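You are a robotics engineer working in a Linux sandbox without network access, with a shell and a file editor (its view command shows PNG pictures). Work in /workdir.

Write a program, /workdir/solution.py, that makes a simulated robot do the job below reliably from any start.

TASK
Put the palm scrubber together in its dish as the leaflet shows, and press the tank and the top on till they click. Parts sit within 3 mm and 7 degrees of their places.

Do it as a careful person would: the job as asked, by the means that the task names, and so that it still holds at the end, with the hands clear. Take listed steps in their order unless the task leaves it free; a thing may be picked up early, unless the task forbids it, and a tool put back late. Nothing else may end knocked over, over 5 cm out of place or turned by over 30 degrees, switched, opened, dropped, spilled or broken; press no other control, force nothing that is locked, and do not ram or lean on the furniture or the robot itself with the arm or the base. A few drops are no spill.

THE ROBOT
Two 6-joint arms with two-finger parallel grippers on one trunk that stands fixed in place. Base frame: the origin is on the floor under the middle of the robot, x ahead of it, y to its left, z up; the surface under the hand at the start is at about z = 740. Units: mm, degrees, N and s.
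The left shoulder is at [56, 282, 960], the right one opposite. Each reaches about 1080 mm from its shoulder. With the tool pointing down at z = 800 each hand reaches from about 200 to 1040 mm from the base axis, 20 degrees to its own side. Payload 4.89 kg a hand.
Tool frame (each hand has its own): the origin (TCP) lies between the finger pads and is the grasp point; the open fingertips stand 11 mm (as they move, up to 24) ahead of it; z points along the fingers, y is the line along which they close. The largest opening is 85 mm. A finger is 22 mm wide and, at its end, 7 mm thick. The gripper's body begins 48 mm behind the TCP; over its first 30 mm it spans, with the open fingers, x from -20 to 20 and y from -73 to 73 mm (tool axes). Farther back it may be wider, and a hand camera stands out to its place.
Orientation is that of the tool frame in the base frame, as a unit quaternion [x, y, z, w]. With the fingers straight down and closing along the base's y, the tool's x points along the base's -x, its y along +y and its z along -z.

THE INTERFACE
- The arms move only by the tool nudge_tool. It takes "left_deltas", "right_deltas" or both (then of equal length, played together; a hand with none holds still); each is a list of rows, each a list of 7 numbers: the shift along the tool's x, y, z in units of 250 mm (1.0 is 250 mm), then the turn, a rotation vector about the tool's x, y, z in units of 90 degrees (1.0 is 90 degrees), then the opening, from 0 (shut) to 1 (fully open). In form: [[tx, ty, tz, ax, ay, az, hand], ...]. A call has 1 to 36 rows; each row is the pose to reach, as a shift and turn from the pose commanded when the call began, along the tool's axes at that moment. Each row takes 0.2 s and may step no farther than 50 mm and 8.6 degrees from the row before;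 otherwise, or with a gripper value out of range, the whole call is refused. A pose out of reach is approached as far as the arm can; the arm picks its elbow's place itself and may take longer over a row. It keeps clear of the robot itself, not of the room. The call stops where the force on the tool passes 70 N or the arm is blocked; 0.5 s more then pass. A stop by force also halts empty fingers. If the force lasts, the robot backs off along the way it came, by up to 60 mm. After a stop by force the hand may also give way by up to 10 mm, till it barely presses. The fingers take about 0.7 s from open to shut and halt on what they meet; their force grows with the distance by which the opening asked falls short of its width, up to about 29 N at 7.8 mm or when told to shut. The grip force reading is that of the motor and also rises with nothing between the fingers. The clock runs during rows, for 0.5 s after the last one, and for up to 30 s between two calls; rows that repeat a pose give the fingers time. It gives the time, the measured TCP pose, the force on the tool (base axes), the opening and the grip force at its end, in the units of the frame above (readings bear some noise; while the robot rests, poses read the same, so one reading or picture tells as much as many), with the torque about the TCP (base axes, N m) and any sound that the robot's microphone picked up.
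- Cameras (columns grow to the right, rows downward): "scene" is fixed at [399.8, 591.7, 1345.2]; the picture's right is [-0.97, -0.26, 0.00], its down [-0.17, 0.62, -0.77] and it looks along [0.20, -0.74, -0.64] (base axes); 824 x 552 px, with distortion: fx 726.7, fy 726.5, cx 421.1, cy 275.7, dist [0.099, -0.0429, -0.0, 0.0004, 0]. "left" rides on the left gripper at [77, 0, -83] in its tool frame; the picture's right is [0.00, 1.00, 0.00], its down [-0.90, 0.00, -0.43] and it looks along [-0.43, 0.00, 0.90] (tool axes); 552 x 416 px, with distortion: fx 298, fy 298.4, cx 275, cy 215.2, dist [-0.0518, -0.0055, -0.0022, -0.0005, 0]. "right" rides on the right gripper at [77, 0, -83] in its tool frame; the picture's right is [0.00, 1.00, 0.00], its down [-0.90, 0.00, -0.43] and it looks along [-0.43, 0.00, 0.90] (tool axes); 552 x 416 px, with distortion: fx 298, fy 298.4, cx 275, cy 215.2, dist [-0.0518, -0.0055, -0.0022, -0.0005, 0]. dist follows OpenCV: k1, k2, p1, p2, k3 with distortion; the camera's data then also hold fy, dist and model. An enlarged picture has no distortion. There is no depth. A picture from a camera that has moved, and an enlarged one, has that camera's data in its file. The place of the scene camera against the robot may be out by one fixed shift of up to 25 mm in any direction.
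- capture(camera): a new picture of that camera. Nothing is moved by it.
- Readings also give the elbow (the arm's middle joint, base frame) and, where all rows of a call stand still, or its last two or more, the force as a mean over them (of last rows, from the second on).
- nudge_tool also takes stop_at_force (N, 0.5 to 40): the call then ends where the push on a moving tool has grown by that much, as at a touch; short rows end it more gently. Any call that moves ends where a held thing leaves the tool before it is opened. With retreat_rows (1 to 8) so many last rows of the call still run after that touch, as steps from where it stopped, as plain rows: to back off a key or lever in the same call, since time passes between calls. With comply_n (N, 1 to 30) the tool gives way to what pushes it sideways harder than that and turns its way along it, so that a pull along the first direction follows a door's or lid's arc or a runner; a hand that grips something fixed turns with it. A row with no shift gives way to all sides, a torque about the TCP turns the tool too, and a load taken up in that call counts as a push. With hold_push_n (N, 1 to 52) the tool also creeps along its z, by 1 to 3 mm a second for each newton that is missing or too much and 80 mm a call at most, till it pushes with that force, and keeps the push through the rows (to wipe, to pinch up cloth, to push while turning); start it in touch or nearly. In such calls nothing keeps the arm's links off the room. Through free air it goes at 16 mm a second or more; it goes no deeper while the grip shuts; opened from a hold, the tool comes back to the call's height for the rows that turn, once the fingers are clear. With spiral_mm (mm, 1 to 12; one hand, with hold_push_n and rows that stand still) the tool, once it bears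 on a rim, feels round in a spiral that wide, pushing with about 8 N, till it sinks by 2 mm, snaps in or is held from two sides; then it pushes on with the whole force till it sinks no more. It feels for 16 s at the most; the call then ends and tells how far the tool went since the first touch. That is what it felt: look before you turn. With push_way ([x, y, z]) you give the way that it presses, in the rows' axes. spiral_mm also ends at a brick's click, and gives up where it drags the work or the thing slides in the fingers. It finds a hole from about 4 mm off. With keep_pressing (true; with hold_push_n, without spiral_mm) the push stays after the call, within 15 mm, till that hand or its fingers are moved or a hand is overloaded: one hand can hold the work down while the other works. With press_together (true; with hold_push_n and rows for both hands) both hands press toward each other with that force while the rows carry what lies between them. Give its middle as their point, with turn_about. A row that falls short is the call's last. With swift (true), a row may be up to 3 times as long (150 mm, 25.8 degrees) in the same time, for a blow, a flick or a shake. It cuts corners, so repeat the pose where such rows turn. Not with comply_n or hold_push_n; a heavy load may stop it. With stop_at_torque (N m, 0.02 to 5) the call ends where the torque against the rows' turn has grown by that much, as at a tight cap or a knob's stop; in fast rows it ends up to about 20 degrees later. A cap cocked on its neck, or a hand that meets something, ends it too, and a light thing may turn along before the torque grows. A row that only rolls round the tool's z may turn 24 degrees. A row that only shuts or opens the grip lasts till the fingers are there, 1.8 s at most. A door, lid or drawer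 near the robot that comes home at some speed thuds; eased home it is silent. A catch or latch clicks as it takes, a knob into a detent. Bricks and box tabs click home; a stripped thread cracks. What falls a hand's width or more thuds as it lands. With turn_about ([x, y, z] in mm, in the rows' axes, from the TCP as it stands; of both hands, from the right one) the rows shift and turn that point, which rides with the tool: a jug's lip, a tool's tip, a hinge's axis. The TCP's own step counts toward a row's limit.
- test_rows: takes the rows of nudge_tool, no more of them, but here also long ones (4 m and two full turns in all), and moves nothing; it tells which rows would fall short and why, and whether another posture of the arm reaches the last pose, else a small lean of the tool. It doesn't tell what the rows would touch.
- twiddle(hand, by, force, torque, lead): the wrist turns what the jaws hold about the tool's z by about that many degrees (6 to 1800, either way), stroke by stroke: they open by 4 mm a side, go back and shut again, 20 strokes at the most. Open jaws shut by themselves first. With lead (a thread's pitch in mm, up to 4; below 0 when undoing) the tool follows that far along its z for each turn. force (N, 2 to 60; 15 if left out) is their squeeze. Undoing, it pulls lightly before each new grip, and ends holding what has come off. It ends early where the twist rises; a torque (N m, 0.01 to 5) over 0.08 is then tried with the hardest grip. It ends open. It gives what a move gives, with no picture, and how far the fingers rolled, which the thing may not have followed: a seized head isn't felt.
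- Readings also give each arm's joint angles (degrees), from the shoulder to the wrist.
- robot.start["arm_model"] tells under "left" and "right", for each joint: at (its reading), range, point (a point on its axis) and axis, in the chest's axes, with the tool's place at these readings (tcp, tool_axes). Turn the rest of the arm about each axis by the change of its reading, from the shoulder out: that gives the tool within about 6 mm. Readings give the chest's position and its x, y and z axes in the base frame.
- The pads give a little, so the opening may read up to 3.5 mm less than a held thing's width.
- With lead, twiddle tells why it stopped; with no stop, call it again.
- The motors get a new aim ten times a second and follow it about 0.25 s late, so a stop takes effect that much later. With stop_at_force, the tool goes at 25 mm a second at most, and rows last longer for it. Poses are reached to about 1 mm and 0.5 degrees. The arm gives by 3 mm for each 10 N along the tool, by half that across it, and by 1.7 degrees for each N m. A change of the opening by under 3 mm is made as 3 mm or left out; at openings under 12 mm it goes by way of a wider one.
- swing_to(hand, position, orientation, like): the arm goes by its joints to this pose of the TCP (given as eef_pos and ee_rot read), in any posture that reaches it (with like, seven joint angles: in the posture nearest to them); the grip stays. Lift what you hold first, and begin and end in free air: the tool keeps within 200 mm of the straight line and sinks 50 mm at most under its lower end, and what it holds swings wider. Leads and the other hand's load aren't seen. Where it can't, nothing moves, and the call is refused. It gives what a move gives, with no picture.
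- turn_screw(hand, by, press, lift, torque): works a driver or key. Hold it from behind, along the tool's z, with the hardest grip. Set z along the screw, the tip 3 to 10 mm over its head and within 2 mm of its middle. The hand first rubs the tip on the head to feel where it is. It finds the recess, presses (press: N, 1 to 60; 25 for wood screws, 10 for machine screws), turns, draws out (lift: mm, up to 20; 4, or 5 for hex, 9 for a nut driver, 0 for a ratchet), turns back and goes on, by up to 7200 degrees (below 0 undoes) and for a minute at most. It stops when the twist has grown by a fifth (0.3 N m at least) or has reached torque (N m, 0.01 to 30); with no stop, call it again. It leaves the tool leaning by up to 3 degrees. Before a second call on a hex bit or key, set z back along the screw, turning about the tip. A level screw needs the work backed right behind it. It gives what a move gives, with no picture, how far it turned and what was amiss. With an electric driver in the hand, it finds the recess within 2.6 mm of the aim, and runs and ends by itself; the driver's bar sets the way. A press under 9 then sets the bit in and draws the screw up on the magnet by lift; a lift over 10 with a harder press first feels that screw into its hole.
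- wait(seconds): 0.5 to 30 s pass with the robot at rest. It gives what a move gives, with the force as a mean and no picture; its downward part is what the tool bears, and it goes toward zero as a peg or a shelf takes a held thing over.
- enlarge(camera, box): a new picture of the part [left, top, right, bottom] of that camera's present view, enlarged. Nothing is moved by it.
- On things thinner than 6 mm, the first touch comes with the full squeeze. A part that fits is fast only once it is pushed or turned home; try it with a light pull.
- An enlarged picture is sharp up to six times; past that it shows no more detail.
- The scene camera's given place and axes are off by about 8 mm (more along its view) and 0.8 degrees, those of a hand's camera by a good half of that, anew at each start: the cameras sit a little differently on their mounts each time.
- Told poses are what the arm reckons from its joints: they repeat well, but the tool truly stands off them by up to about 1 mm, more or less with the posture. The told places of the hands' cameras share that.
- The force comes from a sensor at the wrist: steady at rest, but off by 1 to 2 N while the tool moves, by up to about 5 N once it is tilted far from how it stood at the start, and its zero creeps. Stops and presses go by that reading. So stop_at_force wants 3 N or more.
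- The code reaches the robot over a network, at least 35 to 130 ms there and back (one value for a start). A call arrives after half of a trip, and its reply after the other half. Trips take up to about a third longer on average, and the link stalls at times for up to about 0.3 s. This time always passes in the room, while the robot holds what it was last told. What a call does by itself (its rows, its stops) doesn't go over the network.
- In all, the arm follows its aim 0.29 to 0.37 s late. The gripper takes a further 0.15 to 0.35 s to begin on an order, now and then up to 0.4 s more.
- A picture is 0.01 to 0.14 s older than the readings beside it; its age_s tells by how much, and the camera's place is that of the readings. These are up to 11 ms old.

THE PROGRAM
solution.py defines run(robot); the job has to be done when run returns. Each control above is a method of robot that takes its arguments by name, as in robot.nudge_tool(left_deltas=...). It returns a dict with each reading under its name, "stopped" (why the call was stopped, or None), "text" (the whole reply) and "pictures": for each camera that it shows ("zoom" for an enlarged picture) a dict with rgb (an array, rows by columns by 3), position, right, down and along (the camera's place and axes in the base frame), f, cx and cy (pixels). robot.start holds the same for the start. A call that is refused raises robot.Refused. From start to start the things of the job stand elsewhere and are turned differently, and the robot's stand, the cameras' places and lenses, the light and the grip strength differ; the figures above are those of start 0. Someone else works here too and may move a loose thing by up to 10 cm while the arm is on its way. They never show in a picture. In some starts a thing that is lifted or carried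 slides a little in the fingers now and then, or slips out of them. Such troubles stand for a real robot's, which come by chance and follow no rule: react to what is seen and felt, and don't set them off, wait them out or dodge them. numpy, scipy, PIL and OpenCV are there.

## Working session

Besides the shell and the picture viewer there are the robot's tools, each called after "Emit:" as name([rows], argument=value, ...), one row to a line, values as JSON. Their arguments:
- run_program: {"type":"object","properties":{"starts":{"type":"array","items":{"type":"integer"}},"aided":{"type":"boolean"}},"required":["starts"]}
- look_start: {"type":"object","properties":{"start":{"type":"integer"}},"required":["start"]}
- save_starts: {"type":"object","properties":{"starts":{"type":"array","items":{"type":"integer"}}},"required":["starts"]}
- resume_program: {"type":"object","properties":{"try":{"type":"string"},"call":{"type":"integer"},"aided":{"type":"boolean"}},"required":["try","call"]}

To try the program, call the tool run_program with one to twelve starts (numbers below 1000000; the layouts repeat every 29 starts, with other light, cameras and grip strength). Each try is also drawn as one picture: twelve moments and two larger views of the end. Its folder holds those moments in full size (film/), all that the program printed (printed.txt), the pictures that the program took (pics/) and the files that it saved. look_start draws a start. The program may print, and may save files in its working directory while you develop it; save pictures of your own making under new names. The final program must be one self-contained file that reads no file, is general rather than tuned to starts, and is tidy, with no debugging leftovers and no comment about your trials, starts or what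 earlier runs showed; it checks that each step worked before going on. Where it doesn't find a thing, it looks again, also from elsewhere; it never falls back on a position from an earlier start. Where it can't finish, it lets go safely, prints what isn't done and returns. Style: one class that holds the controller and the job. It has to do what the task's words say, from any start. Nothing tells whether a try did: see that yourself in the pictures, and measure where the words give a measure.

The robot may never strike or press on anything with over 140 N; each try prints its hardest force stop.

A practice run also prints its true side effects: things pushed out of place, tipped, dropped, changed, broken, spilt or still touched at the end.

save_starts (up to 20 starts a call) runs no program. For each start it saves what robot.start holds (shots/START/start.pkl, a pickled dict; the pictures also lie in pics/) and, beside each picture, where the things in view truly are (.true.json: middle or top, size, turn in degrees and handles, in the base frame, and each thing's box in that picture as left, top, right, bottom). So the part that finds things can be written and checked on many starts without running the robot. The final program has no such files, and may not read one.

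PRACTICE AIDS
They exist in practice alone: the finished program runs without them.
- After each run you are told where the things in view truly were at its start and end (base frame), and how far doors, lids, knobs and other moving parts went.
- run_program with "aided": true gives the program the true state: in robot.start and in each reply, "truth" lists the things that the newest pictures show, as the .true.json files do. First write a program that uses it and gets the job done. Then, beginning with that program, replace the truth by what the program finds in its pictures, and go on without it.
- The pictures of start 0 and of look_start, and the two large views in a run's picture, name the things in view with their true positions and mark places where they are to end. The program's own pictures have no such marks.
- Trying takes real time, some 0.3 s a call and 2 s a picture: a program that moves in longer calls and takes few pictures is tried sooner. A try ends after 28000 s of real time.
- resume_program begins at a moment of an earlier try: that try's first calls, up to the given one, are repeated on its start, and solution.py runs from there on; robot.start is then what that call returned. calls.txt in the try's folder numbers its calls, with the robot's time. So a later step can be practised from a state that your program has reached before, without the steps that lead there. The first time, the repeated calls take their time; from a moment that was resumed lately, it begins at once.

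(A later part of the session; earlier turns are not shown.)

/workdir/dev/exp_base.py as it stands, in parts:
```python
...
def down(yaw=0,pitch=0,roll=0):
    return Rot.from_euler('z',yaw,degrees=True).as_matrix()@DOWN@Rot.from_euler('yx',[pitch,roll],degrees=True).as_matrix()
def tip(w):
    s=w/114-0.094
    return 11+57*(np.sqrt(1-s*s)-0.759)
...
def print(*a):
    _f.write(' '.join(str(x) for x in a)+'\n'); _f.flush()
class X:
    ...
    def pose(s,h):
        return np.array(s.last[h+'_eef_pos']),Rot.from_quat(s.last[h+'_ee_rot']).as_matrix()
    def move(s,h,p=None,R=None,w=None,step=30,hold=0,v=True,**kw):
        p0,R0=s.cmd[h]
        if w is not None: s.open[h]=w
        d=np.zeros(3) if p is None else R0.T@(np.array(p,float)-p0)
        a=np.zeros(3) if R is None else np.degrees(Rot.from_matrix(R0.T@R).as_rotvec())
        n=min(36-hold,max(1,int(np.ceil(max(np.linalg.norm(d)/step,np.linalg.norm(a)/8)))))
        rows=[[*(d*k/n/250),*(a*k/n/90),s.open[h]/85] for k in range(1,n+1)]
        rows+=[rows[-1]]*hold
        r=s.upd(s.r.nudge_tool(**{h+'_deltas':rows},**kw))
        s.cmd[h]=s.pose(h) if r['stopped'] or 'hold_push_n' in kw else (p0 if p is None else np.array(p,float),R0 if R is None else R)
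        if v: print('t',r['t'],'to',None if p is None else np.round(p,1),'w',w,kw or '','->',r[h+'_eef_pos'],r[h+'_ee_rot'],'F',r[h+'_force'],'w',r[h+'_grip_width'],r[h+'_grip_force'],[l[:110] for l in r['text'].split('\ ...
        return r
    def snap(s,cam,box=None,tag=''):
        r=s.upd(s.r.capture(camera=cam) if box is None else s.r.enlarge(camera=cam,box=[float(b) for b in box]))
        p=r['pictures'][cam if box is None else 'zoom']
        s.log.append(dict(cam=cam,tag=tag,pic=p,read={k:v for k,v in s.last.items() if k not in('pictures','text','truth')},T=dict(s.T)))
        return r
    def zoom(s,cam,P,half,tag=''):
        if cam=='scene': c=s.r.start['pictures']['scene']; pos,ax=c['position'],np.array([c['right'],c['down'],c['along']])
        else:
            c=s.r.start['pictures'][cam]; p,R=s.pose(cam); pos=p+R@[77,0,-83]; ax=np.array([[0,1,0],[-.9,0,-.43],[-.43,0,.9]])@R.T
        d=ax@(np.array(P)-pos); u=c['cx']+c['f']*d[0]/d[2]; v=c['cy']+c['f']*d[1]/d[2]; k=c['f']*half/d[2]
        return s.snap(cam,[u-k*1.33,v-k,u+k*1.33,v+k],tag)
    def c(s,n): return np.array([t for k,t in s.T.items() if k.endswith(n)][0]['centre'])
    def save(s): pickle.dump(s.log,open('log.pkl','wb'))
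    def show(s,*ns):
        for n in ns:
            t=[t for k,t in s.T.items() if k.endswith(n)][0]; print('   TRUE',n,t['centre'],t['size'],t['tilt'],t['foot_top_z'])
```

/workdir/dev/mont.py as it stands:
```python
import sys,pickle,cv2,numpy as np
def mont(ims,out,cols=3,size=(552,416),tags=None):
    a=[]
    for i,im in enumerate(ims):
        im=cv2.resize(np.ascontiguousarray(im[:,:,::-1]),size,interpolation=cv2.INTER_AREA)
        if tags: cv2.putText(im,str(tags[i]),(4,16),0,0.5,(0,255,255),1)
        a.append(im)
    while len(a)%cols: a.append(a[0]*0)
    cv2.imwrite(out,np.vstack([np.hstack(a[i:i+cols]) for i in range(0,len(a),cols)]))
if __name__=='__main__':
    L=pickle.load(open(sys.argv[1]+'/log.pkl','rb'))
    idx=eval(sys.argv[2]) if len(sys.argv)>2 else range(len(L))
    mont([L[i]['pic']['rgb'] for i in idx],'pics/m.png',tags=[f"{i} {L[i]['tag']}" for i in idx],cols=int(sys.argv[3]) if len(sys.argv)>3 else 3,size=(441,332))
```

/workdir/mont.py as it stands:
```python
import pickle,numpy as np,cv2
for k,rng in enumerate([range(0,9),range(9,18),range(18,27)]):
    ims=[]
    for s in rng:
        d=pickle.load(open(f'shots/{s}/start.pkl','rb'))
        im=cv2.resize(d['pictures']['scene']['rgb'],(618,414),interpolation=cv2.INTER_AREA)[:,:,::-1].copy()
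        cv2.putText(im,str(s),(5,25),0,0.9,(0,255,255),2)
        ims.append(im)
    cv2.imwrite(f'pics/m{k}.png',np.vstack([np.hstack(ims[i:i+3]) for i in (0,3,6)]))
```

Emit:
run_program(starts=[26], aided=true)

```text
start 26: the program ran to its end; ended at 186 s after 157 calls; force stops 0; side effects: none; picture: runs/007_start26/film.png
truly, at the start (base frame, mm): scrubber dish middle [499.0, -6.0, 764.0], turned 114.0 degrees; bristle head middle [657.0, -108.0, 773.0], turned -163.0 degrees; soap valve middle [656.0, -28.0, 764.0], turned -104.0 degrees; tank seal middle [635.0, 82.0, 756.0], turned 26.0 degrees; pump spring middle [505.0, 93.0, 763.0], turned -35.0 degrees; soap tank middle [665.0, -206.0, 779.0], turned 170.0 degrees; pump top middle [512.0, -190.0, 768.0], turned -36.0 degrees; tray divider middle [575.0, -267.0, 766.0], turned 0.0 degrees; checked tea towel middle [707.0, 301.0, 754.0], its own corners [[754.0, 337.0, 748.0], [651.0, 414.0, 726.0], [605.0, 185.0, 748.0], [817.0, 207.0, 741.0]], 37% lying open; striped glass cloth middle [498.0, 305.0, 750.0], its own corners [[601.0, 406.0, 745.0], [440.0, 432.0, 741.0], [404.0, 191.0, 741.0], [592.0, 191.0, 743.0]], 55% lying open; cloth tray middle [605.0, -430.0, 760.0], turned -90.0 degrees; small grey board middle [581.0, -40.0, 747.0], turned -93.0 degrees; scrubber leaflet middle [829.0, -47.0, 874.0], turned -89.0 degrees
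truly, at the end (base frame, mm): scrubber dish middle [499.0, -6.0, 764.0], turned 114.0 degrees; bristle head middle [500.0, -6.0, 779.0], turned -166.0 degrees; soap valve middle [500.0, -6.0, 797.0], turned -103.0 degrees; tank seal middle [636.0, 81.0, 756.0], turned 26.0 degrees; pump spring middle [500.0, -6.0, 845.0], turned -27.0 degrees; soap tank middle [500.0, -6.0, 819.0], turned 169.0 degrees; pump top middle [500.0, -6.0, 850.0], turned -35.0 degrees; small grey board middle [581.0, -40.0, 747.0], turned -93.0 degrees; tray divider middle [575.0, -267.0, 766.0], turned 0.0 degrees; scrubber leaflet middle [829.0, -47.0, 874.0], turned -89.0 degrees; checked tea towel middle [707.0, 301.0, 754.0], its own corners [[754.0, 337.0, 748.0], [651.0, 414.0, 726.0], [605.0, 185.0, 748.0], [817.0, 207.0, 741.0]], 37% lying open; striped glass cloth middle [498.0, 305.0, 750.0], its own corners [[601.0, 406.0, 745.0], [440.0, 432.0, 741.0], [404.0, 191.0, 741.0], [592.0, 191.0, 743.0]], 55% lying open
```

```bash
cd /workdir; d=$(ls -d runs/* | tail -1); echo $d; cat $d/out.txt; python3 dev/mont.py $d "range(len(L))" 5
```

```text
runs/007_start26
t 2.9 to [499.  -6. 883.] w None  -> [498.5, -6.0, 883.2] [-0.001, 1.0, -0.001, 0.0] F [0.1, 0.1, 0.0] w 85.3 0.0 []
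0 30 0 [-0.4 -0.1  0.2] [0. 0. 0.] [-0.1 -0.1 -0.1 -0.1 -0.1 -0.1 -0.1 -0.1]
0.2 30 0 [-0.4 -0.1  0.1] [0.  0.  0.1] [-0.1 -0.1 -0.1 -0.1 -0.1 -0.1 -0.1 -0.1]
1 30 0 [-0.3  -0.07  0.24] [0.09 0.1  0.12] [-0.2 -0.1 -0.2  0.  -0.1 -0.1  0.   0.1]
3 30 0 [-0.37 -0.1   0.23] [0.1  0.07 0.18] [-0.1  0.   0.  -0.1 -0.2 -0.1 -0.1 -0.2]
10 30 0 [-0.48 -0.02  0.07] [0.1  0.07 0.35] [-0.1  0.   0.   0.1  0.  -0.1 -0.1  0. ]
10 1 0 [-0.25 -0.09  0.24] [0.07 0.15 0.36] [-0.2 -0.2 -0.1 -0.1  0.   0.  -0.3  0.2]
10 30 3 [-0.3  -0.1   0.28] [0.16 0.1  0.17] [ 0.1 -0.1 -0.2 -0.1 -0.1 -0.2  0.  -0.2]
t 82.3 to None w 0  -> [657.0, -108.5, 794.7] [-0.001, 1.0, 0.0, 0.0] F [0.0, 0.3, 0.3] w 53.5 29.8 []
   TRUE head [657.0, -109.0, 774.0] [54.0, 54.0, 40.0] 0 [753.0, 794.0]
t 86.6 to [499.   -6.  819.5] w None  -> [498.9, -6.5, 819.7] [-0.001, 1.0, 0.0, 0.0] F [-0.3, 0.1, 0.0] w 53.1 29.7 []
   TRUE head [499.0, -7.0, 798.0] [54.0, 54.0, 40.0] 0 [778.0, 818.0]
t 89.1 to [499.   -6.  796.5] w None {'stop_at_force': 4} -> [498.7, -6.1, 800.7] [-0.001, 1.0, 0.001, 0.0] F [0.2, 0.1, 1.3] w 53.1 29.4 ['stopped in row 8 (right hand): the force on the tool changed by as much as was asked; the commanded pose now l']
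   TRUE head [499.0, -7.0, 780.0] [54.0, 54.0, 40.0] 0 [759.0, 800.0]
   TRUE dish [499.0, -6.0, 764.0] [90.0, 90.0, 22.0] 0 [753.0, 775.0]
t 90.8 to None w 68  -> [498.7, -6.1, 800.7] [-0.001, 1.0, 0.0, 0.0] F [-0.2, 0.1, 0.5] w 68.0 0.1 []
   TRUE head [499.0, -7.0, 779.0] [54.0, 54.0, 40.0] 0 [759.0, 799.0]
   TRUE dish [499.0, -6.0, 764.0] [90.0, 90.0, 22.0] 0 [753.0, 775.0]
t 99.5 to None w 0  -> [656.4, -28.4, 790.6] [-0.001, 1.0, 0.001, 0.0] F [0.0, 0.2, 0.3] w 12.0 30.0 []
   TRUE valve [656.0, -29.0, 764.0] [12.0, 12.0, 21.0] 2 [753.0, 775.0]
t 103.8 to [499.   -6.  839.7] w None  -> [498.8, -5.7, 839.6] [-0.001, 1.0, 0.0, 0.0] F [-0.1, 0.2, 0.6] w 12.0 29.6 []
   TRUE valve [498.0, -6.0, 814.0] [12.0, 12.0, 21.0] 2 [803.0, 824.0]
t 106.2 to [499.   -6.  820.7] w None {'stop_at_force': 4} -> [499.4, -5.6, 824.1] [-0.001, 1.0, 0.0, 0.0] F [0.5, 0.3, 0.8] w 12.0 29.4 ['stopped in row 7 (right hand): the force on the tool changed by as much as was asked; the commanded pose now l']
   TRUE valve [499.0, -6.0, 798.0] [12.0, 12.0, 21.0] 2 [787.0, 809.0]
   TRUE dish [499.0, -6.0, 764.0] [90.0, 90.0, 22.0] 0 [753.0, 775.0]
t 107.6 to None w 26  -> [499.4, -5.6, 824.1] [-0.001, 1.0, 0.0, 0.0] F [-0.1, 0.4, 0.4] w 25.6 0.0 []
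   TRUE valve [499.0, -7.0, 797.0] [12.0, 12.0, 21.0] 0 [786.0, 807.0]
   TRUE dish [499.0, -6.0, 764.0] [90.0, 90.0, 22.0] 0 [753.0, 775.0]
t 116.3 to None w 46  -> [635.0, 81.3, 775.7] [0.004, 1.0, -0.002, -0.001] F [-0.2, -0.2, 1.0] w 46.0 0.8 []
   TRUE seal [635.0, 81.0, 756.0] [49.0, 49.0, 6.0] 0 [753.0, 759.0]
t 120.7 to [499.   -6.  835.4] w None  -> [499.1, -6.2, 835.3] [0.003, 1.0, -0.003, -0.001] F [0.3, -0.2, 0.3] w 45.6 0.1 []
   TRUE seal [635.0, 81.0, 756.0] [49.0, 49.0, 6.0] 0 [753.0, 759.0]
t 123.8 to [499.   -6.  803.4] w None {'stop_at_force': 4} -> [498.9, -6.7, 808.5] [0.003, 1.0, -0.002, -0.001] F [0.4, 0.0, 1.3] w 45.6 0.3 ['stopped in row 11 (right hand): the force on the tool changed by as much as was asked; the commanded pose now ']
   TRUE seal [635.0, 81.0, 756.0] [49.0, 49.0, 6.0] 0 [753.0, 759.0]
   TRUE dish [499.0, -6.0, 764.0] [90.0, 90.0, 22.0] 0 [753.0, 775.0]
t 125.4 to None w 63  -> [498.8, -6.7, 808.5] [0.003, 1.0, -0.002, -0.001] F [0.1, 0.3, 0.2] w 62.8 0.0 []
   TRUE seal [635.0, 81.0, 756.0] [49.0, 49.0, 6.0] 0 [753.0, 759.0]
   TRUE dish [499.0, -6.0, 764.0] [90.0, 90.0, 22.0] 0 [753.0, 775.0]
t 135.3 to None w 0  -> [665.1, -205.5, 799.0] [-0.001, 1.0, 0.002, 0.002] F [0.0, 0.2, 0.4] w 49.1 29.7 []
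   TRUE tank [665.0, -206.0, 780.0] [50.0, 50.0, 52.0] 0 [753.0, 806.0]
t 140.2 to [499.   -6.  860.2] w None  -> [498.6, -6.0, 860.0] [-0.001, 1.0, 0.002, 0.002] F [-0.1, 0.0, 0.5] w 49.1 29.7 []
   TRUE tank [498.0, -6.0, 835.0] [50.0, 50.0, 52.0] 0 [808.0, 861.0]
t 142.4 to [499.   -6.  833.2] w None {'stop_at_force': 4} -> [498.9, -5.8, 845.7] [-0.001, 1.0, 0.002, 0.002] F [0.4, 0.0, 1.2] w 49.1 29.3 ['stopped in row 7 (right hand): the force on the tool changed by as much as was asked; the commanded pose now l']
   TRUE tank [499.0, -6.0, 820.0] [50.0, 50.0, 52.0] 0 [794.0, 846.0]
   TRUE dish [499.0, -6.0, 764.0] [90.0, 90.0, 22.0] 0 [753.0, 775.0]
t 145.1 to None w None {'hold_push_n': 30} -> [500.1, -5.0, 839.6] [0.0, 1.0, 0.002, 0.005] F [-1.8, -3.4, 30.0] w 49.1 30.0 ['heard: snap']
   TRUE tank [500.0, -6.0, 818.0] [50.0, 50.0, 52.0] 0 [792.0, 844.0]
   TRUE dish [499.0, -6.0, 764.0] [90.0, 90.0, 22.0] 0 [753.0, 775.0]
t 147.4 to None w 64  -> [500.3, -4.9, 840.1] [0.0, 1.0, 0.002, 0.006] F [0.2, 0.2, 0.0] w 64.5 0.0 []
   TRUE tank [500.0, -6.0, 819.0] [50.0, 50.0, 52.0] 0 [793.0, 845.0]
   TRUE dish [499.0, -6.0, 764.0] [90.0, 90.0, 22.0] 0 [753.0, 775.0]
t 155.5 to None w 16  -> [503.5, 92.1, 778.2] [0.0, 1.0, 0.0, -0.002] F [-0.6, -0.2, 3.3] w 19.9 12.0 []
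   TRUE spring [505.0, 91.0, 764.0] [20.0, 20.0, 20.0] 1 [754.0, 774.0]
t 159.9 to [499.   -6.  882.5] w None  -> [497.9, -6.3, 870.4] [-0.001, 1.0, -0.002, -0.004] F [0.1, -0.2, 0.3] w 19.9 11.5 []
   TRUE spring [499.0, -7.0, 856.0] [20.0, 20.0, 20.0] 0 [846.0, 866.0]
t 161.1 to [499.   -6.  863.5] w None {'stop_at_force': 4} -> [498.2, -6.1, 869.8] [-0.001, 1.0, -0.002, -0.004] F [0.0, 0.1, 1.2] w 19.9 11.5 ['stopped in row 2 (right hand): the force on the tool changed by as much as was asked; the commanded pose now l']
   TRUE spring [499.0, -7.0, 855.0] [20.0, 20.0, 20.0] 0 [845.0, 866.0]
   TRUE dish [499.0, -6.0, 764.0] [90.0, 90.0, 22.0] 0 [753.0, 775.0]
t 162.6 to None w 34  -> [498.1, -6.1, 869.8] [-0.001, 1.0, -0.002, -0.004] F [-0.2, -0.2, 0.5] w 34.4 0.1 []
   TRUE spring [499.0, -5.0, 845.0] [20.0, 20.0, 20.0] 0 [835.0, 855.0]
   TRUE dish [499.0, -6.0, 764.0] [90.0, 90.0, 22.0] 0 [753.0, 775.0]
t 172.1 to None w 0  -> [511.8, -190.1, 780.3] [-0.001, 1.0, 0.002, 0.001] F [-0.2, 0.0, 0.4] w 45.1 29.6 []
   TRUE top [512.0, -191.0, 768.0] [46.0, 46.0, 30.0] 1 [753.0, 784.0]
t 176.8 to [499.   -6.  884.9] w None  -> [498.6, -6.3, 885.2] [-0.001, 1.0, 0.002, 0.001] F [-0.1, 0.1, 0.4] w 45.1 29.6 []
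   TRUE top [499.0, -7.0, 873.0] [46.0, 46.0, 30.0] 1 [858.0, 888.0]
t 179.6 to [499.   -6.  852.9] w None {'stop_at_force': 4} -> [499.2, -5.9, 862.7] [-0.001, 1.0, 0.002, 0.001] F [0.4, 0.5, 1.3] w 45.1 29.7 ['stopped in row 10 (right hand): the force on the tool changed by as much as was asked; the commanded pose now ']
   TRUE top [500.0, -6.0, 851.0] [46.0, 46.0, 30.0] 1 [836.0, 866.0]
   TRUE dish [499.0, -6.0, 764.0] [90.0, 90.0, 22.0] 0 [753.0, 775.0]
t 182.3 to None w None {'hold_push_n': 30} -> [500.0, -5.5, 859.7] [-0.001, 1.0, 0.004, 0.005] F [-2.0, 0.3, 28.1] w 45.1 30.1 ['heard: snap']
   TRUE top [501.0, -6.0, 849.0] [46.0, 46.0, 30.0] 0 [834.0, 864.0]
   TRUE dish [499.0, -6.0, 764.0] [90.0, 90.0, 22.0] 0 [753.0, 775.0]
t 184.8 to None w 60  -> [499.7, -5.7, 860.2] [-0.001, 1.0, 0.004, 0.005] F [0.0, 0.1, 0.0] w 60.5 0.0 []
   TRUE top [500.0, -6.0, 850.0] [46.0, 46.0, 30.0] 0 [835.0, 865.0]
   TRUE dish [499.0, -6.0, 764.0] [90.0, 90.0, 22.0] 0 [753.0, 775.0]
   TRUE head [500.0, -6.0, 779.0] [54.0, 54.0, 40.0] 0 [759.0, 799.0]
   TRUE valve [500.0, -6.0, 797.0] [12.0, 12.0, 21.0] 0 [786.0, 807.0]
   TRUE seal [636.0, 81.0, 756.0] [49.0, 49.0, 6.0] 0 [753.0, 759.0]
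   TRUE tank [500.0, -6.0, 819.0] [50.0, 50.0, 52.0] 0 [793.0, 845.0]
   TRUE spring [500.0, -6.0, 845.0] [20.0, 20.0, 20.0] 0 [835.0, 855.0]
   TRUE top [500.0, -6.0, 850.0] [46.0, 46.0, 30.0] 0 [835.0, 865.0]
```

```bash
cd /workdir; python3 dev/mont.py runs/007_start26 "[4,6,7,9,11,16,17,19,20,21,22,23,25,27,28,30]" 4
```

```text
(no output)
```

View /workdir/pics/m.png

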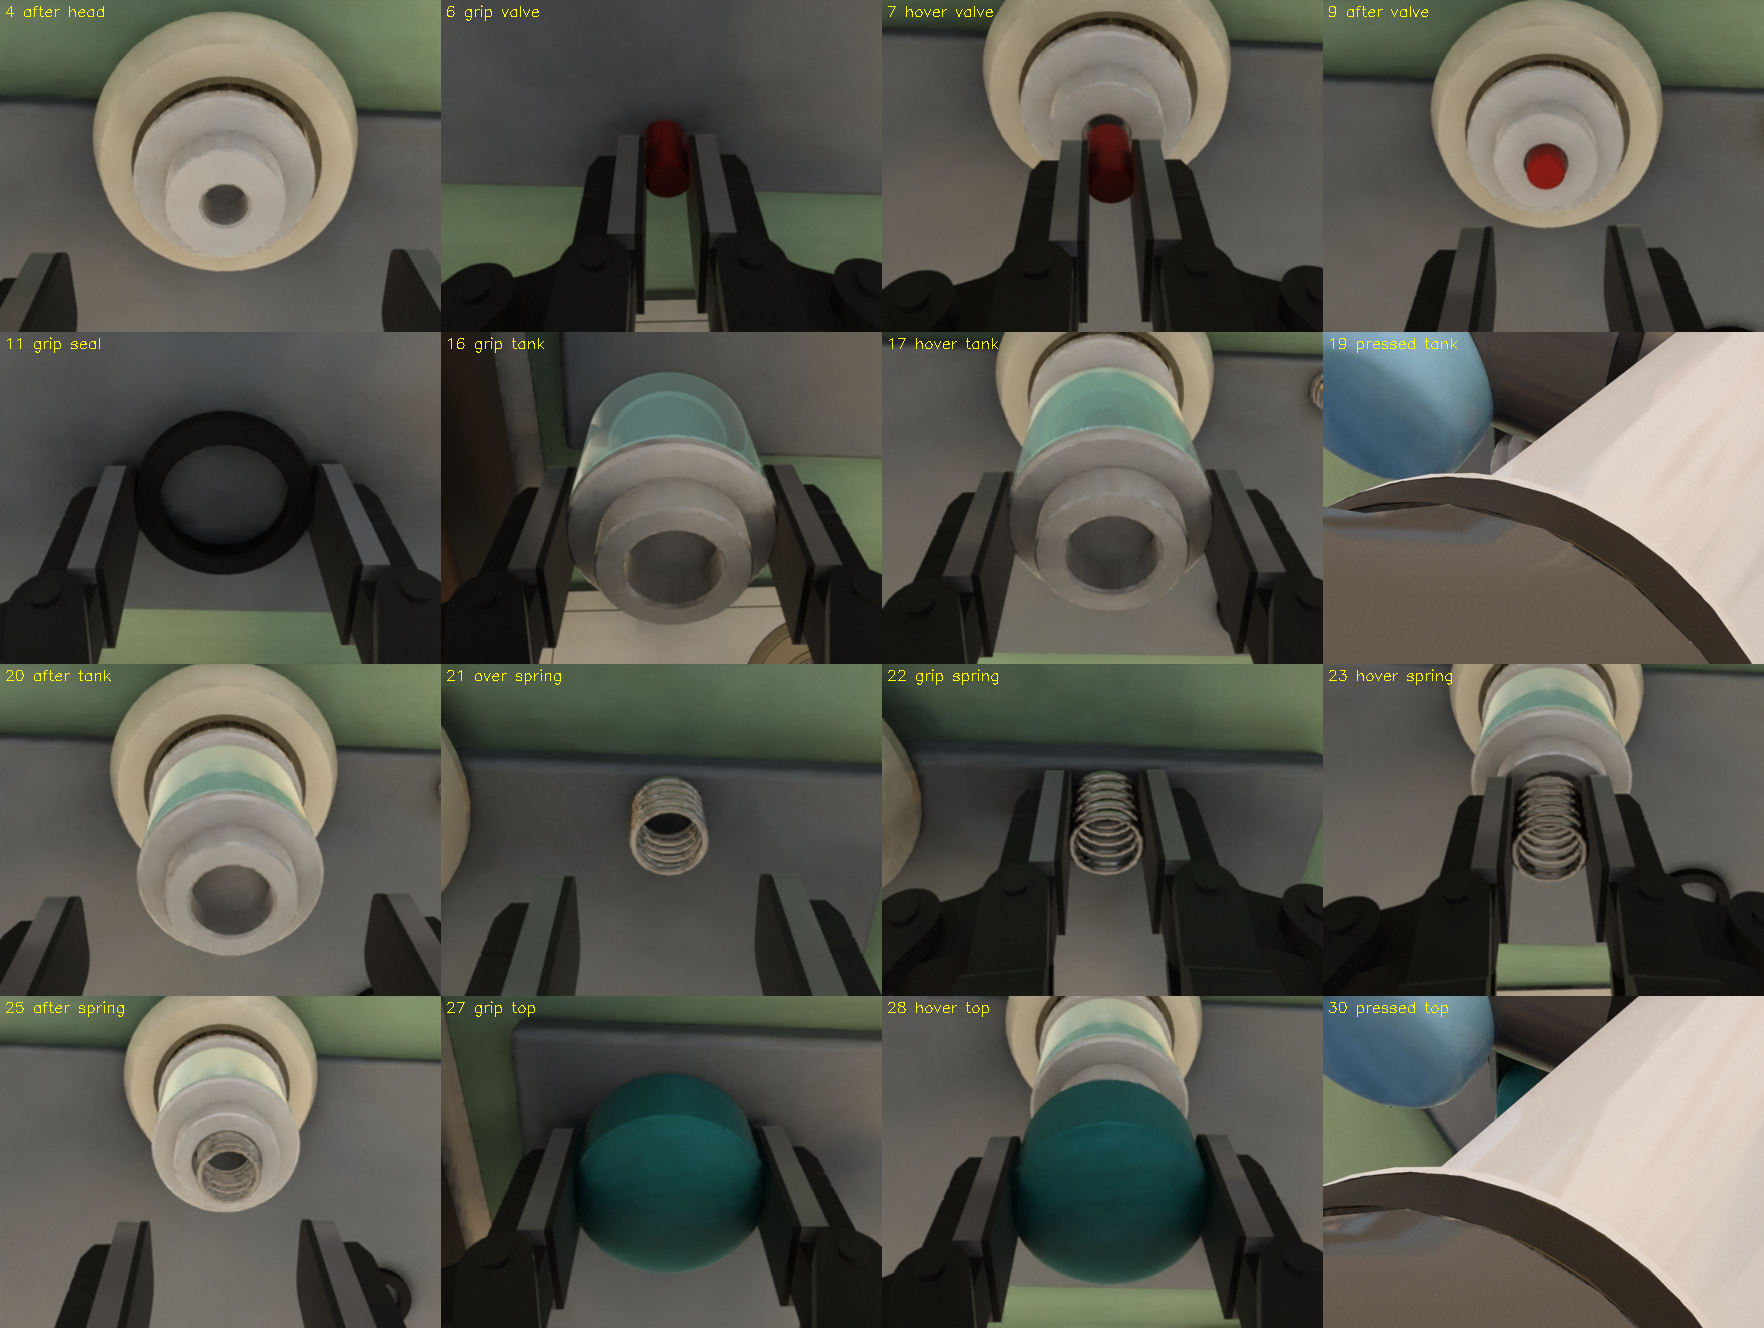

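```bash
cd /workdir; sed -i "s/if r\['stopped'\] or 'hold_push_n' in kw else/if r['stopped'] or 'hold_push_n' in kw or 'commanded' in r['text'] else/; s/        if v: print/        if v or r['stopped'] or 'commanded' in r['text']: print/" dev/exp_base.py
cat dev/exp_base.py - > solution.py <<'E'
def run(robot):
    x=X(robot); h='right'
    r=x.move(h,[505,93,910],down()); print(r['text'].split('\n')[-3:])
    x.move(h,[505,-93,910],down())
    x.move('left',[500,420,1050],down())
    r=robot.test_rows(right_deltas=[[0,0.5,0,0,0,0,1],[-3,0,0,0,0,0,1]]); print(r)
    r=robot.test_rows(right_deltas=[[0,0.5,0,0,0,0,1]]); print({k:v for k,v in r.items() if k!='truth'})
    D=x.c('dish'); D[2]=753
    P=D+[0,0,130]
    x.move(h,P,down())
    for d,rot in [([0.5,0,0],0),([0,0.5,0],0),([3,0,0],0),([0,3,0],0),([0,30,0],0),([0,0,0],0.2),([0.3,0.3,0.3],0.1)]:
        E=[]
        for i in range(6):
            k=(i+1)%2
            q=P+np.array(d)*k
            r=x.move(h,q,down(0,rot*k,rot*k),v=False); E.append([*(np.array(r[h+'_eef_pos'])-q),*np.degrees(Rot.from_matrix(x.cmd[h][1].T@x.pose(h)[1]).as_rotvec())])
        print(d,rot,np.round(np.mean(E,0),2),np.round(np.std(E,0),2))
    def put(n,w,gz,seat,clear,shut=0,press=0):
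        C=x.c(n); C[2]=753
        g=C+[0,0,gz+tip(w)]
        x.move(h,[*x.cmd[h][0][:2],910],v=False)
        x.move(h,[*C[:2],910],down(),w=w+16,v=False)
        x.move(h,g,step=15,v=False)
        for s in shut:
            x.move(h,w=s); x.zoom(h,C+[0,0,gz],45,'grip %s %s'%(n,s)); x.show(n)
        t=D+[0,0,seat+gz+tip(w)]
        x.move(h,[*C[:2],t[2]+clear+15]);x.zoom(h,x.c(n),45,'lift '+n);x.zoom('scene',x.c(n)+[0,0,60],110,'lift '+n)
        x.move(h,t+[0,0,clear+15],v=False);x.move(h,t+[0,0,clear+3]);x.zoom(h,D+[0,0,seat+clear+gz],45,'hover '+n); x.show(n)
        x.move(h,t-[0,0,4],step=3,stop_at_force=4); x.zoom(h,x.c(n),45,'down '+n); x.show(n,'dish')
        x.move(h,w=w+14); x.move(h,t+[0,0,50],down(),v=False); x.zoom(h,D+[0,0,seat+10],55,'after '+n);x.show(n,'dish')
    put('head',54,21,6,16,[0])
    put('seal',46,1,34,25,[46,43,40])
    x.save()
E
```

```text
(no output)
```

Emit:
run_program(starts=[10], aided=true)

```text
start 10: the program crashed; ended at 60 s after 61 calls; force stops 0; side effects: none; picture: runs/008_start10/film.png
truly, at the start (base frame, mm): scrubber dish middle [647.0, 7.0, 764.0], turned -90.0 degrees; bristle head middle [693.0, 120.0, 773.0], turned 75.0 degrees; soap valve middle [724.0, 186.0, 764.0], turned 97.0 degrees; tank seal middle [557.0, 155.0, 756.0], turned 78.0 degrees; pump spring middle [521.0, 65.0, 751.0], turned 86.0 degrees; soap tank middle [704.0, -120.0, 779.0], turned 85.0 degrees; pump top middle [598.0, -115.0, 768.0], turned -25.0 degrees; checked tea towel middle [757.0, 351.0, 754.0], its own corners [[804.0, 387.0, 748.0], [701.0, 464.0, 726.0], [655.0, 235.0, 748.0], [867.0, 257.0, 741.0]], 37% lying open; tray divider middle [625.0, -217.0, 766.0], turned 0.0 degrees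; striped glass cloth middle [548.0, 355.0, 750.0], its own corners [[651.0, 456.0, 745.0], [490.0, 482.0, 741.0], [454.0, 241.0, 741.0], [642.0, 241.0, 743.0]], 55% lying open; cloth tray middle [655.0, -380.0, 760.0], turned -90.0 degrees; small grey board middle [647.0, 7.0, 747.0], turned -90.0 degrees; lemon curd jar middle [535.0, -610.0, 766.0], turned -90.0 degrees; shortbread box middle [655.0, -610.0, 756.0], turned 3.0 degrees; scrubber leaflet middle [881.0, 14.0, 874.0], turned -95.0 degrees
truly, at the end (base frame, mm): scrubber dish middle [647.0, 7.0, 764.0], turned -90.0 degrees; bristle head middle [636.0, 113.0, 773.0], turned 73.0 degrees; soap valve middle [724.0, 186.0, 764.0], turned 97.0 degrees; tank seal middle [557.0, 155.0, 756.0], turned 78.0 degrees; pump spring middle [521.0, 65.0, 751.0], turned 86.0 degrees; soap tank middle [704.0, -120.0, 779.0], turned 85.0 degrees; pump top middle [598.0, -115.0, 768.0], turned -25.0 degrees; small grey board middle [647.0, 7.0, 747.0], turned -90.0 degrees; scrubber leaflet middle [881.0, 14.0, 874.0], turned -95.0 degrees; tray divider middle [625.0, -217.0, 766.0], turned 0.0 degrees; striped glass cloth middle [548.0, 355.0, 750.0], its own corners [[651.0, 456.0, 745.0], [490.0, 482.0, 741.0], [454.0, 241.0, 741.0], [642.0, 241.0, 743.0]], 55% lying open; checked tea towel middle [757.0, 351.0, 754.0], its own corners [[804.0, 387.0, 748.0], [701.0, 464.0, 726.0], [655.0, 235.0, 748.0], [867.0, 257.0, 741.0]], 37% lying open; cloth tray middle [655.0, -380.0, 760.0], turned -90.0 degrees
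Traceback (most recent call last):
  File "solution.py", line 80, in run
    put('head',54,21,6,16,[0])
    ~~~^^^^^^^^^^^^^^^^^^^^^^^
  File "solution.py", line 78, in put
    x.move(h,t-[0,0,4],step=3,stop_at_force=4); x.zoom(h,x.c(n),45,'down '+n); x.show(n,'dish')
                                                ~~~~~~^^^^^^^^^^^^^^^^^^^^^^^
  File "solution.py", line 44, in zoom
    return s.snap(cam,[u-k*1.33,v-k,u+k*1.33,v+k],tag)
           ~~~~~~^^^^^^^^^^^^^^^^^^^^^^^^^^^^^^^^^^^^^
  File "solution.py", line 35, in snap
    r=s.upd(s.r.capture(camera=cam) if box is None else s.r.enlarge(camera=cam,box=[float(b) for b in box]))
                                                        ~~~~~~~~~~~^^^^^^^^^^^^^^^^^^^^^^^^^^^^^^^^^^^^^^^^
Refused: 671.1451776486308 is not a number from 0 to 552
```

```bash
cd /workdir; d=$(ls -d runs/* | tail -1); echo $d; cut -c1-420 $d/out.txt; python3 dev/mont.py $d "range(6,len(L))" 4
```

```text
runs/008_start10
t 3.5 to [505  93 910] w None  -> [505.3, 93.5, 909.7] [0.0, 1.0, -0.001, -0.001] F [-0.5, -0.8, -0.2] w 85.1 0.0 []
["right joints allow a turn about the tool's z of: [130.0, -210.0]", 'chest position: [-0.1, -0.1, 960.1]', 'chest axes: [[1.0, 0.0001, 0.0], [-0.0001, 1.0, 0.0], [0.0, 0.0, 1.0]]']
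t 5.6 to [505 -93 910] w None  -> [505.0, -93.4, 910.1] [0.0, 1.0, 0.002, -0.001] F [-0.3, 0.3, -0.7] w 85.1 0.0 []
t 7.9 to [ 500  420 1050] w None  -> [499.5, 420.1, 1050.0] [0.0, 1.0, -0.001, 0.002] F [-0.5, -0.4, -0.1] w 85.1 0.1 []
{'stopped': None, 'text': 'right hand would fall short: row 2 (row 2: joint 3 at its end (1 is at the shoulder); short by 382.0 mm and 0.0 degrees; no clear posture reaches the last pose from here)', 'right hand would fall short': 'row 2 (row 2: joint 3 at its end (1 is at the shoulder); short by 382.0 mm and 0.0 degrees; no clear posture reaches the last pose from here)', 'truth': [{'name': 'scrubber dish', 'centre'
{'stopped': None, 'text': 'every row is in reach', 'every row is in reach': '', 'pictures': {}}
t 9.9 to [647.   7. 883.] w None  -> [647.0, 7.8, 882.7] [0.0, 1.0, -0.001, -0.002] F [-0.5, -0.2, -0.6] w 85.1 0.0 []
[0.5, 0, 0] 0 [0.35 0.2  0.8  0.   0.11 0.  ] [0.25 0.   0.   0.   0.   0.  ]
[0, 0.5, 0] 0 [ 0.6  -0.05  0.8   0.    0.11  0.  ] [0.   0.25 0.   0.   0.   0.  ]
[3, 0, 0] 0 [0.23 0.18 0.65 0.   0.11 0.  ] [0.26 0.25 0.05 0.   0.   0.  ]
[0, 3, 0] 0 [0.43 0.27 0.75 0.   0.11 0.  ] [0.24 0.18 0.1  0.   0.   0.  ]
[0, 30, 0] 0 [ 0.33  0.2   0.35 -0.    0.11  0.04] [0.17 0.26 0.19 0.11 0.   0.05]
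[0, 0, 0] 0.2 [ 0.3   0.5   0.2  -0.1   0.01 -0.  ] [0.  0.  0.  0.1 0.1 0. ]
[0.3, 0.3, 0.3] 0.1 [ 0.15  0.33  0.05 -0.05  0.06 -0.  ] [0.15 0.17 0.15 0.05 0.05 0.  ]
t 53.8 to None w 0  -> [692.9, 120.7, 794.9] [0.0, 1.0, 0.0, 0.0] F [0.0, 0.2, -0.1] w 0.0 30.5 []
   TRUE head [636.0, 113.0, 773.0] [54.0, 54.0, 40.0] 0 [753.0, 793.0]
t 55.0 to [693.  120.  831.5] w None  -> [693.8, 120.0, 832.2] [0.0, 1.0, 0.0, 0.0] F [-0.1, -0.3, -1.2] w 0.0 30.9 []
t 57.7 to [647.    7.  819.5] w None  -> [647.3, 7.5, 820.2] [0.0, 1.0, 0.0, 0.0] F [-0.2, -0.4, 0.0] w 0.0 30.7 []
   TRUE head [636.0, 113.0, 773.0] [54.0, 54.0, 40.0] 0 [753.0, 793.0]
t 60.0 to [647.    7.  796.5] w None {'stop_at_force': 4} -> [647.2, 7.7, 796.6] [0.0, 1.0, 0.0, 0.0] F [-0.1, 0.4, -0.3] w 0.0 30.5 []
Traceback (most recent call last):
  File "/workdir/dev/mont.py", line 11, in <module>
    L=pickle.load(open(sys.argv[1]+'/log.pkl','rb'))
                  ~~~~^^^^^^^^^^^^^^^^^^^^^^^^^^^^^
FileNotFoundError: [Errno 2] No such file or directory: 'runs/008_start10/log.pkl'
```

View /workdir/pics/m.png

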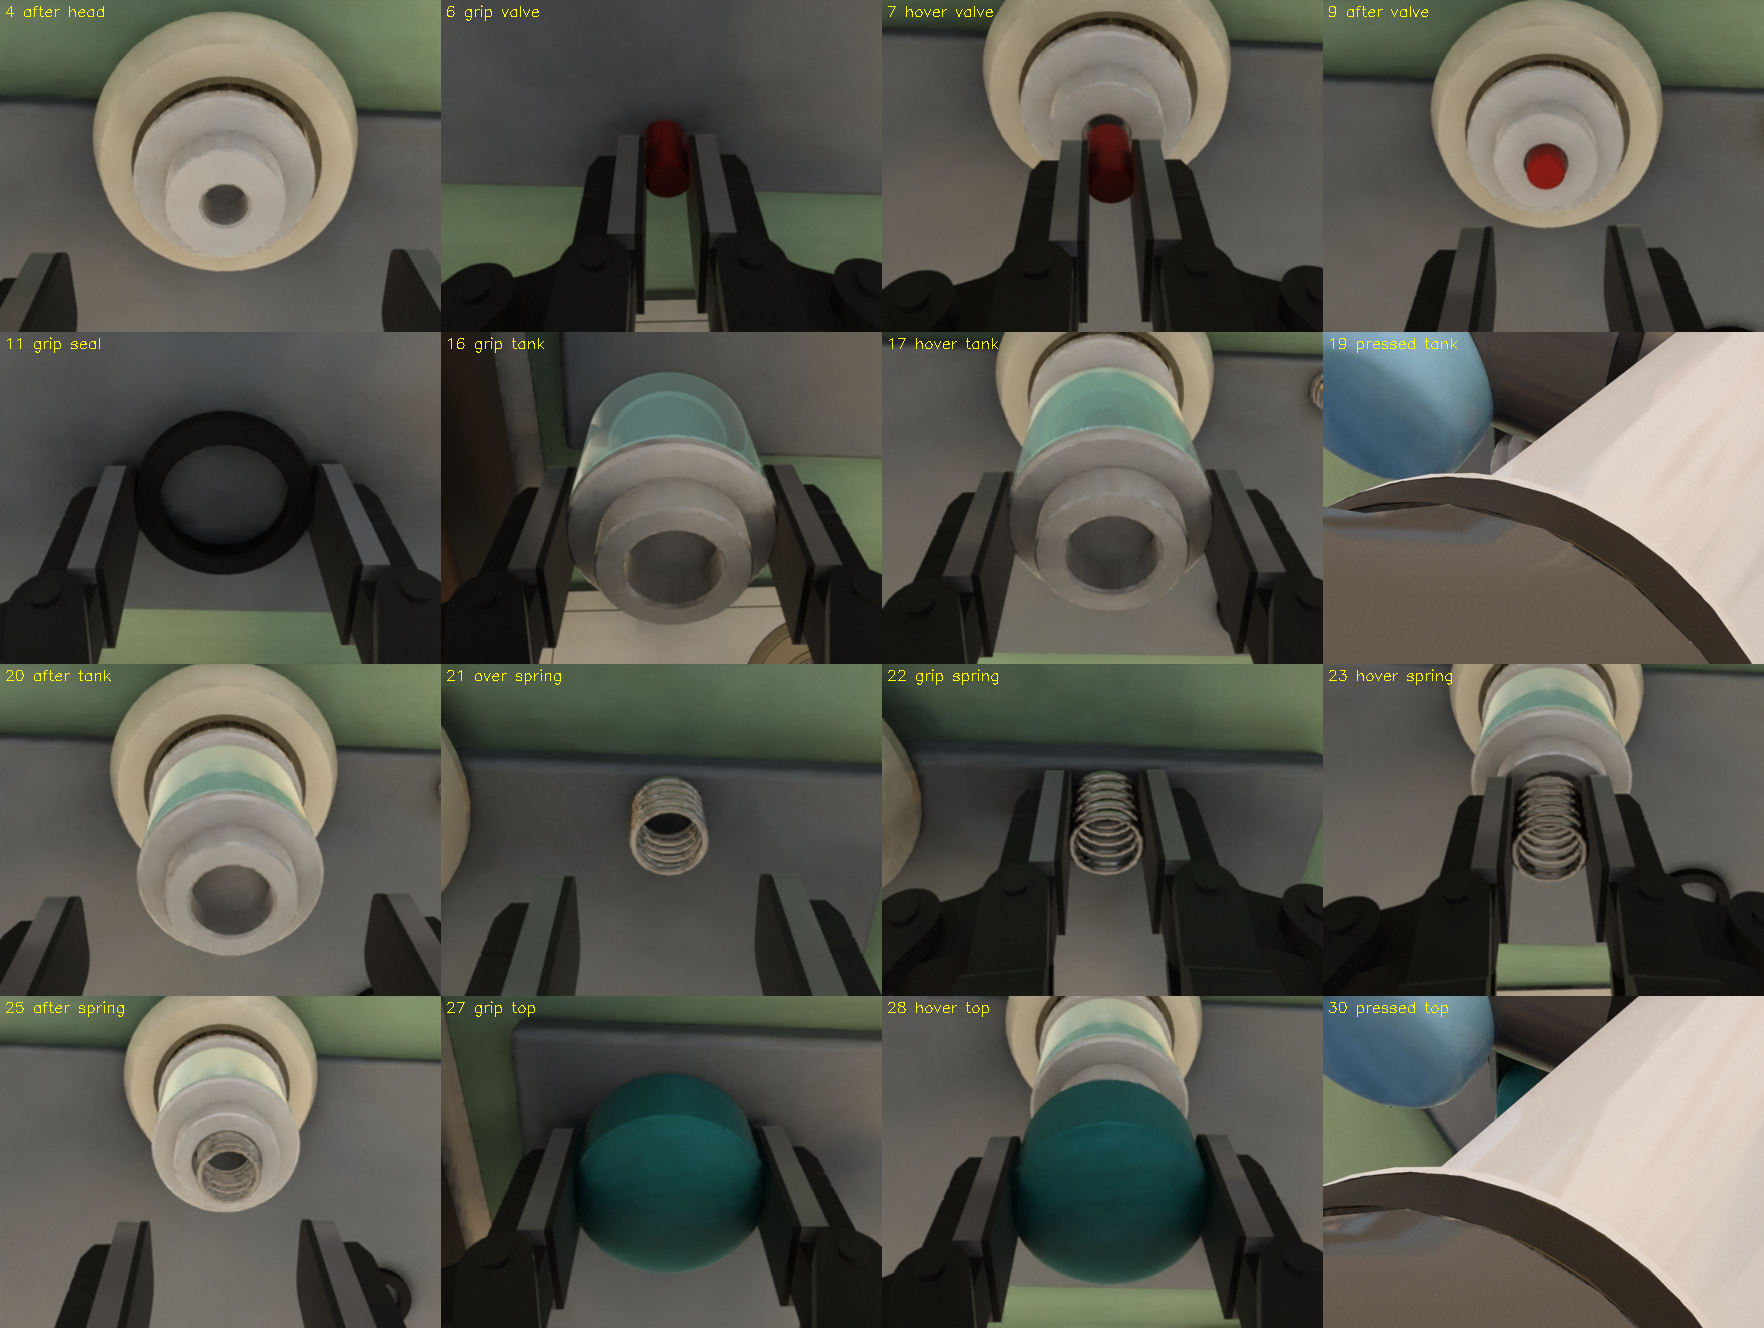

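```bash
cd /workdir; python3 - <<'E'
s=open('dev/exp_base.py').read()
s=s.replace("        return s.snap(cam,[u-k*1.33","        H,W=c['rgb'].shape[:2]; k=min(max(k,35),200); u=np.clip(u,k*1.33+.01,W-k*1.33-.01); v=np.clip(v,k+.01,H-k-.01)\n        return s.snap(cam,[u-k*1.33")
open('dev/exp_base.py','w').write(s)
E
cat > dev/exp_collect.py <<'E'
def run(robot):
    x=X(robot)
    x.snap('scene')
    D=x.c('dish'); h='left' if D[1]>0 else 'right'; o='right' if h=='left' else 'left'
    sg={'left':1,'right':-1}
    x.move(o,[450,430*sg[o],1050],down(),v=False,step=45)
    P=np.array([x.c(n) for n in ['dish','head','valve','seal','tank','spring','top']])
    B=(P.min(0)+P.max(0))/2
    x.move(h,[B[0]-38,B[1],1118],down(),v=False,step=45)
    x.snap(h,tag='survey')
    for v in (0,130):
        for u in (16,186,356): x.snap(h,[u,v,u+180,v+136],'tile')
    def look(h,C,R,off,dist):
        # the part is seen at tool-frame ray 'off' from the camera
        d=R@np.array([off[0],off[1],1.]); d/=np.linalg.norm(d)
        p=C-d*dist-R@[77,0,-83]
        x.move(h,p,R,v=False,step=40)
    for R,off,dist in [(down(),(-.3,-.35),250),(down(),(-.3,.35),250),(down(65),(-.3,0),235),(down(0,22),(-.3,0),260),(down(-65),(-.3,0),235),(down(0,0,20),(-.2,0),260),(down(0,0,-20),(-.2,0),260),(down(),(-.1,0),330)]:
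        look(h,x.c('dish'),R,off,dist); x.zoom(h,x.c('dish'),58,'cal dish')
    for n in sorted(['head','valve','seal','tank','spring','top'],key=lambda n:-sg[h]*x.c(n)[1]):
        C=x.c(n)
        if np.hypot(C[0]-60,C[1]-420*sg[h])>850:
            x.move(h,[450,430*sg[h],1050],down(),v=False,step=45); h,o=o,h
        for off in [(-.25,-.33),(-.25,.33)]:
            look(h,x.c(n),down(),off,245); x.zoom(h,x.c(n),48,'look '+n)
    def put(n,w,gz,seat,clear,shut=0,press=0):
        x.move(h,[*x.cmd[h][0][:2],900],v=False)
        for z in (900,860,840):
            C=x.c(n); C[2]=753
            x.move(h,[*C[:2],z],down(),w=w+16,v=False); x.zoom(h,C,48,'pre '+n)
        g=C+[0,0,gz+tip(w)]
        x.move(h,g,step=15,v=False)
        for s in shut:
            x.move(h,w=s); x.zoom(h,C+[0,0,gz],45,'grip %s %s'%(n,s)); x.show(n)
        D=x.c('dish'); D[2]=753
        t=D+[0,0,seat+gz+tip(w)]
        x.move(h,[*C[:2],t[2]+clear+15]);x.zoom(h,x.c(n),45,'lift '+n);x.zoom('scene',x.c(n)+[0,0,60],110,'lift '+n)
        x.move(h,t+[0,0,clear+15],v=False);x.move(h,t+[0,0,clear+3]);x.zoom(h,D+[0,0,seat+clear+gz],45,'hover '+n); x.show(n)
        x.move(h,t-[0,0,4],step=3,stop_at_force=4); x.zoom(h,x.c(n),45,'down '+n); x.show(n,'dish')
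        x.move(h,w=w+14); x.move(h,t+[0,0,50],down(),v=False); x.zoom(h,D+[0,0,seat+10],55,'after '+n);x.show(n,'dish')
    if SEAL:
        put('head',54,21,6,16,[0])
        put('seal',46,1,34,25,[46,43,40])
    x.save()
E
(cat dev/exp_base.py dev/exp_collect.py; echo SEAL=1) > solution.py
```

```text
(no output)
```

Emit:
run_program(starts=[10], aided=true)

```text
start 10: the program ran to its end; ended at 89 s after 96 calls; force stops 0; side effects: none; picture: runs/009_start10/film.png
truly, at the start (base frame, mm): scrubber dish middle [647.0, 7.0, 764.0], turned -90.0 degrees; bristle head middle [693.0, 120.0, 773.0], turned 75.0 degrees; soap valve middle [724.0, 186.0, 764.0], turned 97.0 degrees; tank seal middle [557.0, 155.0, 756.0], turned 78.0 degrees; pump spring middle [521.0, 65.0, 751.0], turned 86.0 degrees; soap tank middle [704.0, -120.0, 779.0], turned 85.0 degrees; pump top middle [598.0, -115.0, 768.0], turned -25.0 degrees; checked tea towel middle [757.0, 351.0, 754.0], its own corners [[804.0, 387.0, 748.0], [701.0, 464.0, 726.0], [655.0, 235.0, 748.0], [867.0, 257.0, 741.0]], 37% lying open; tray divider middle [625.0, -217.0, 766.0], turned 0.0 degrees; striped glass cloth middle [548.0, 355.0, 750.0], its own corners [[651.0, 456.0, 745.0], [490.0, 482.0, 741.0], [454.0, 241.0, 741.0], [642.0, 241.0, 743.0]], 55% lying open; cloth tray middle [655.0, -380.0, 760.0], turned -90.0 degrees; small grey board middle [647.0, 7.0, 747.0], turned -90.0 degrees; lemon curd jar middle [535.0, -610.0, 766.0], turned -90.0 degrees; shortbread box middle [655.0, -610.0, 756.0], turned 3.0 degrees; scrubber leaflet middle [881.0, 14.0, 874.0], turned -95.0 degrees
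truly, at the end (base frame, mm): scrubber dish middle [647.0, 7.0, 764.0], turned -90.0 degrees; bristle head middle [647.0, 7.0, 779.0], turned 78.0 degrees; soap valve middle [724.0, 186.0, 764.0], turned 97.0 degrees; tank seal middle [557.0, 155.0, 756.0], turned 79.0 degrees; pump spring middle [521.0, 65.0, 751.0], turned 86.0 degrees; soap tank middle [704.0, -120.0, 779.0], turned 85.0 degrees; pump top middle [598.0, -115.0, 768.0], turned -25.0 degrees; small grey board middle [647.0, 7.0, 747.0], turned -90.0 degrees; scrubber leaflet middle [881.0, 14.0, 874.0], turned -95.0 degrees; tray divider middle [625.0, -217.0, 766.0], turned 0.0 degrees; lemon curd jar middle [535.0, -610.0, 766.0], turned -90.0 degrees; cloth tray middle [655.0, -380.0, 760.0], turned -90.0 degrees; checked tea towel middle [757.0, 351.0, 754.0], its own corners [[804.0, 387.0, 748.0], [701.0, 464.0, 726.0], [655.0, 235.0, 748.0], [867.0, 257.0, 741.0]], 37% lying open; striped glass cloth middle [548.0, 355.0, 750.0], its own corners [[651.0, 456.0, 745.0], [490.0, 482.0, 741.0], [454.0, 241.0, 741.0], [642.0, 241.0, 743.0]], 55% lying open; shortbread box middle [655.0, -610.0, 756.0], turned 3.0 degrees; plum jam jar middle [525.0, -705.0, 766.0], turned -90.0 degrees
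```

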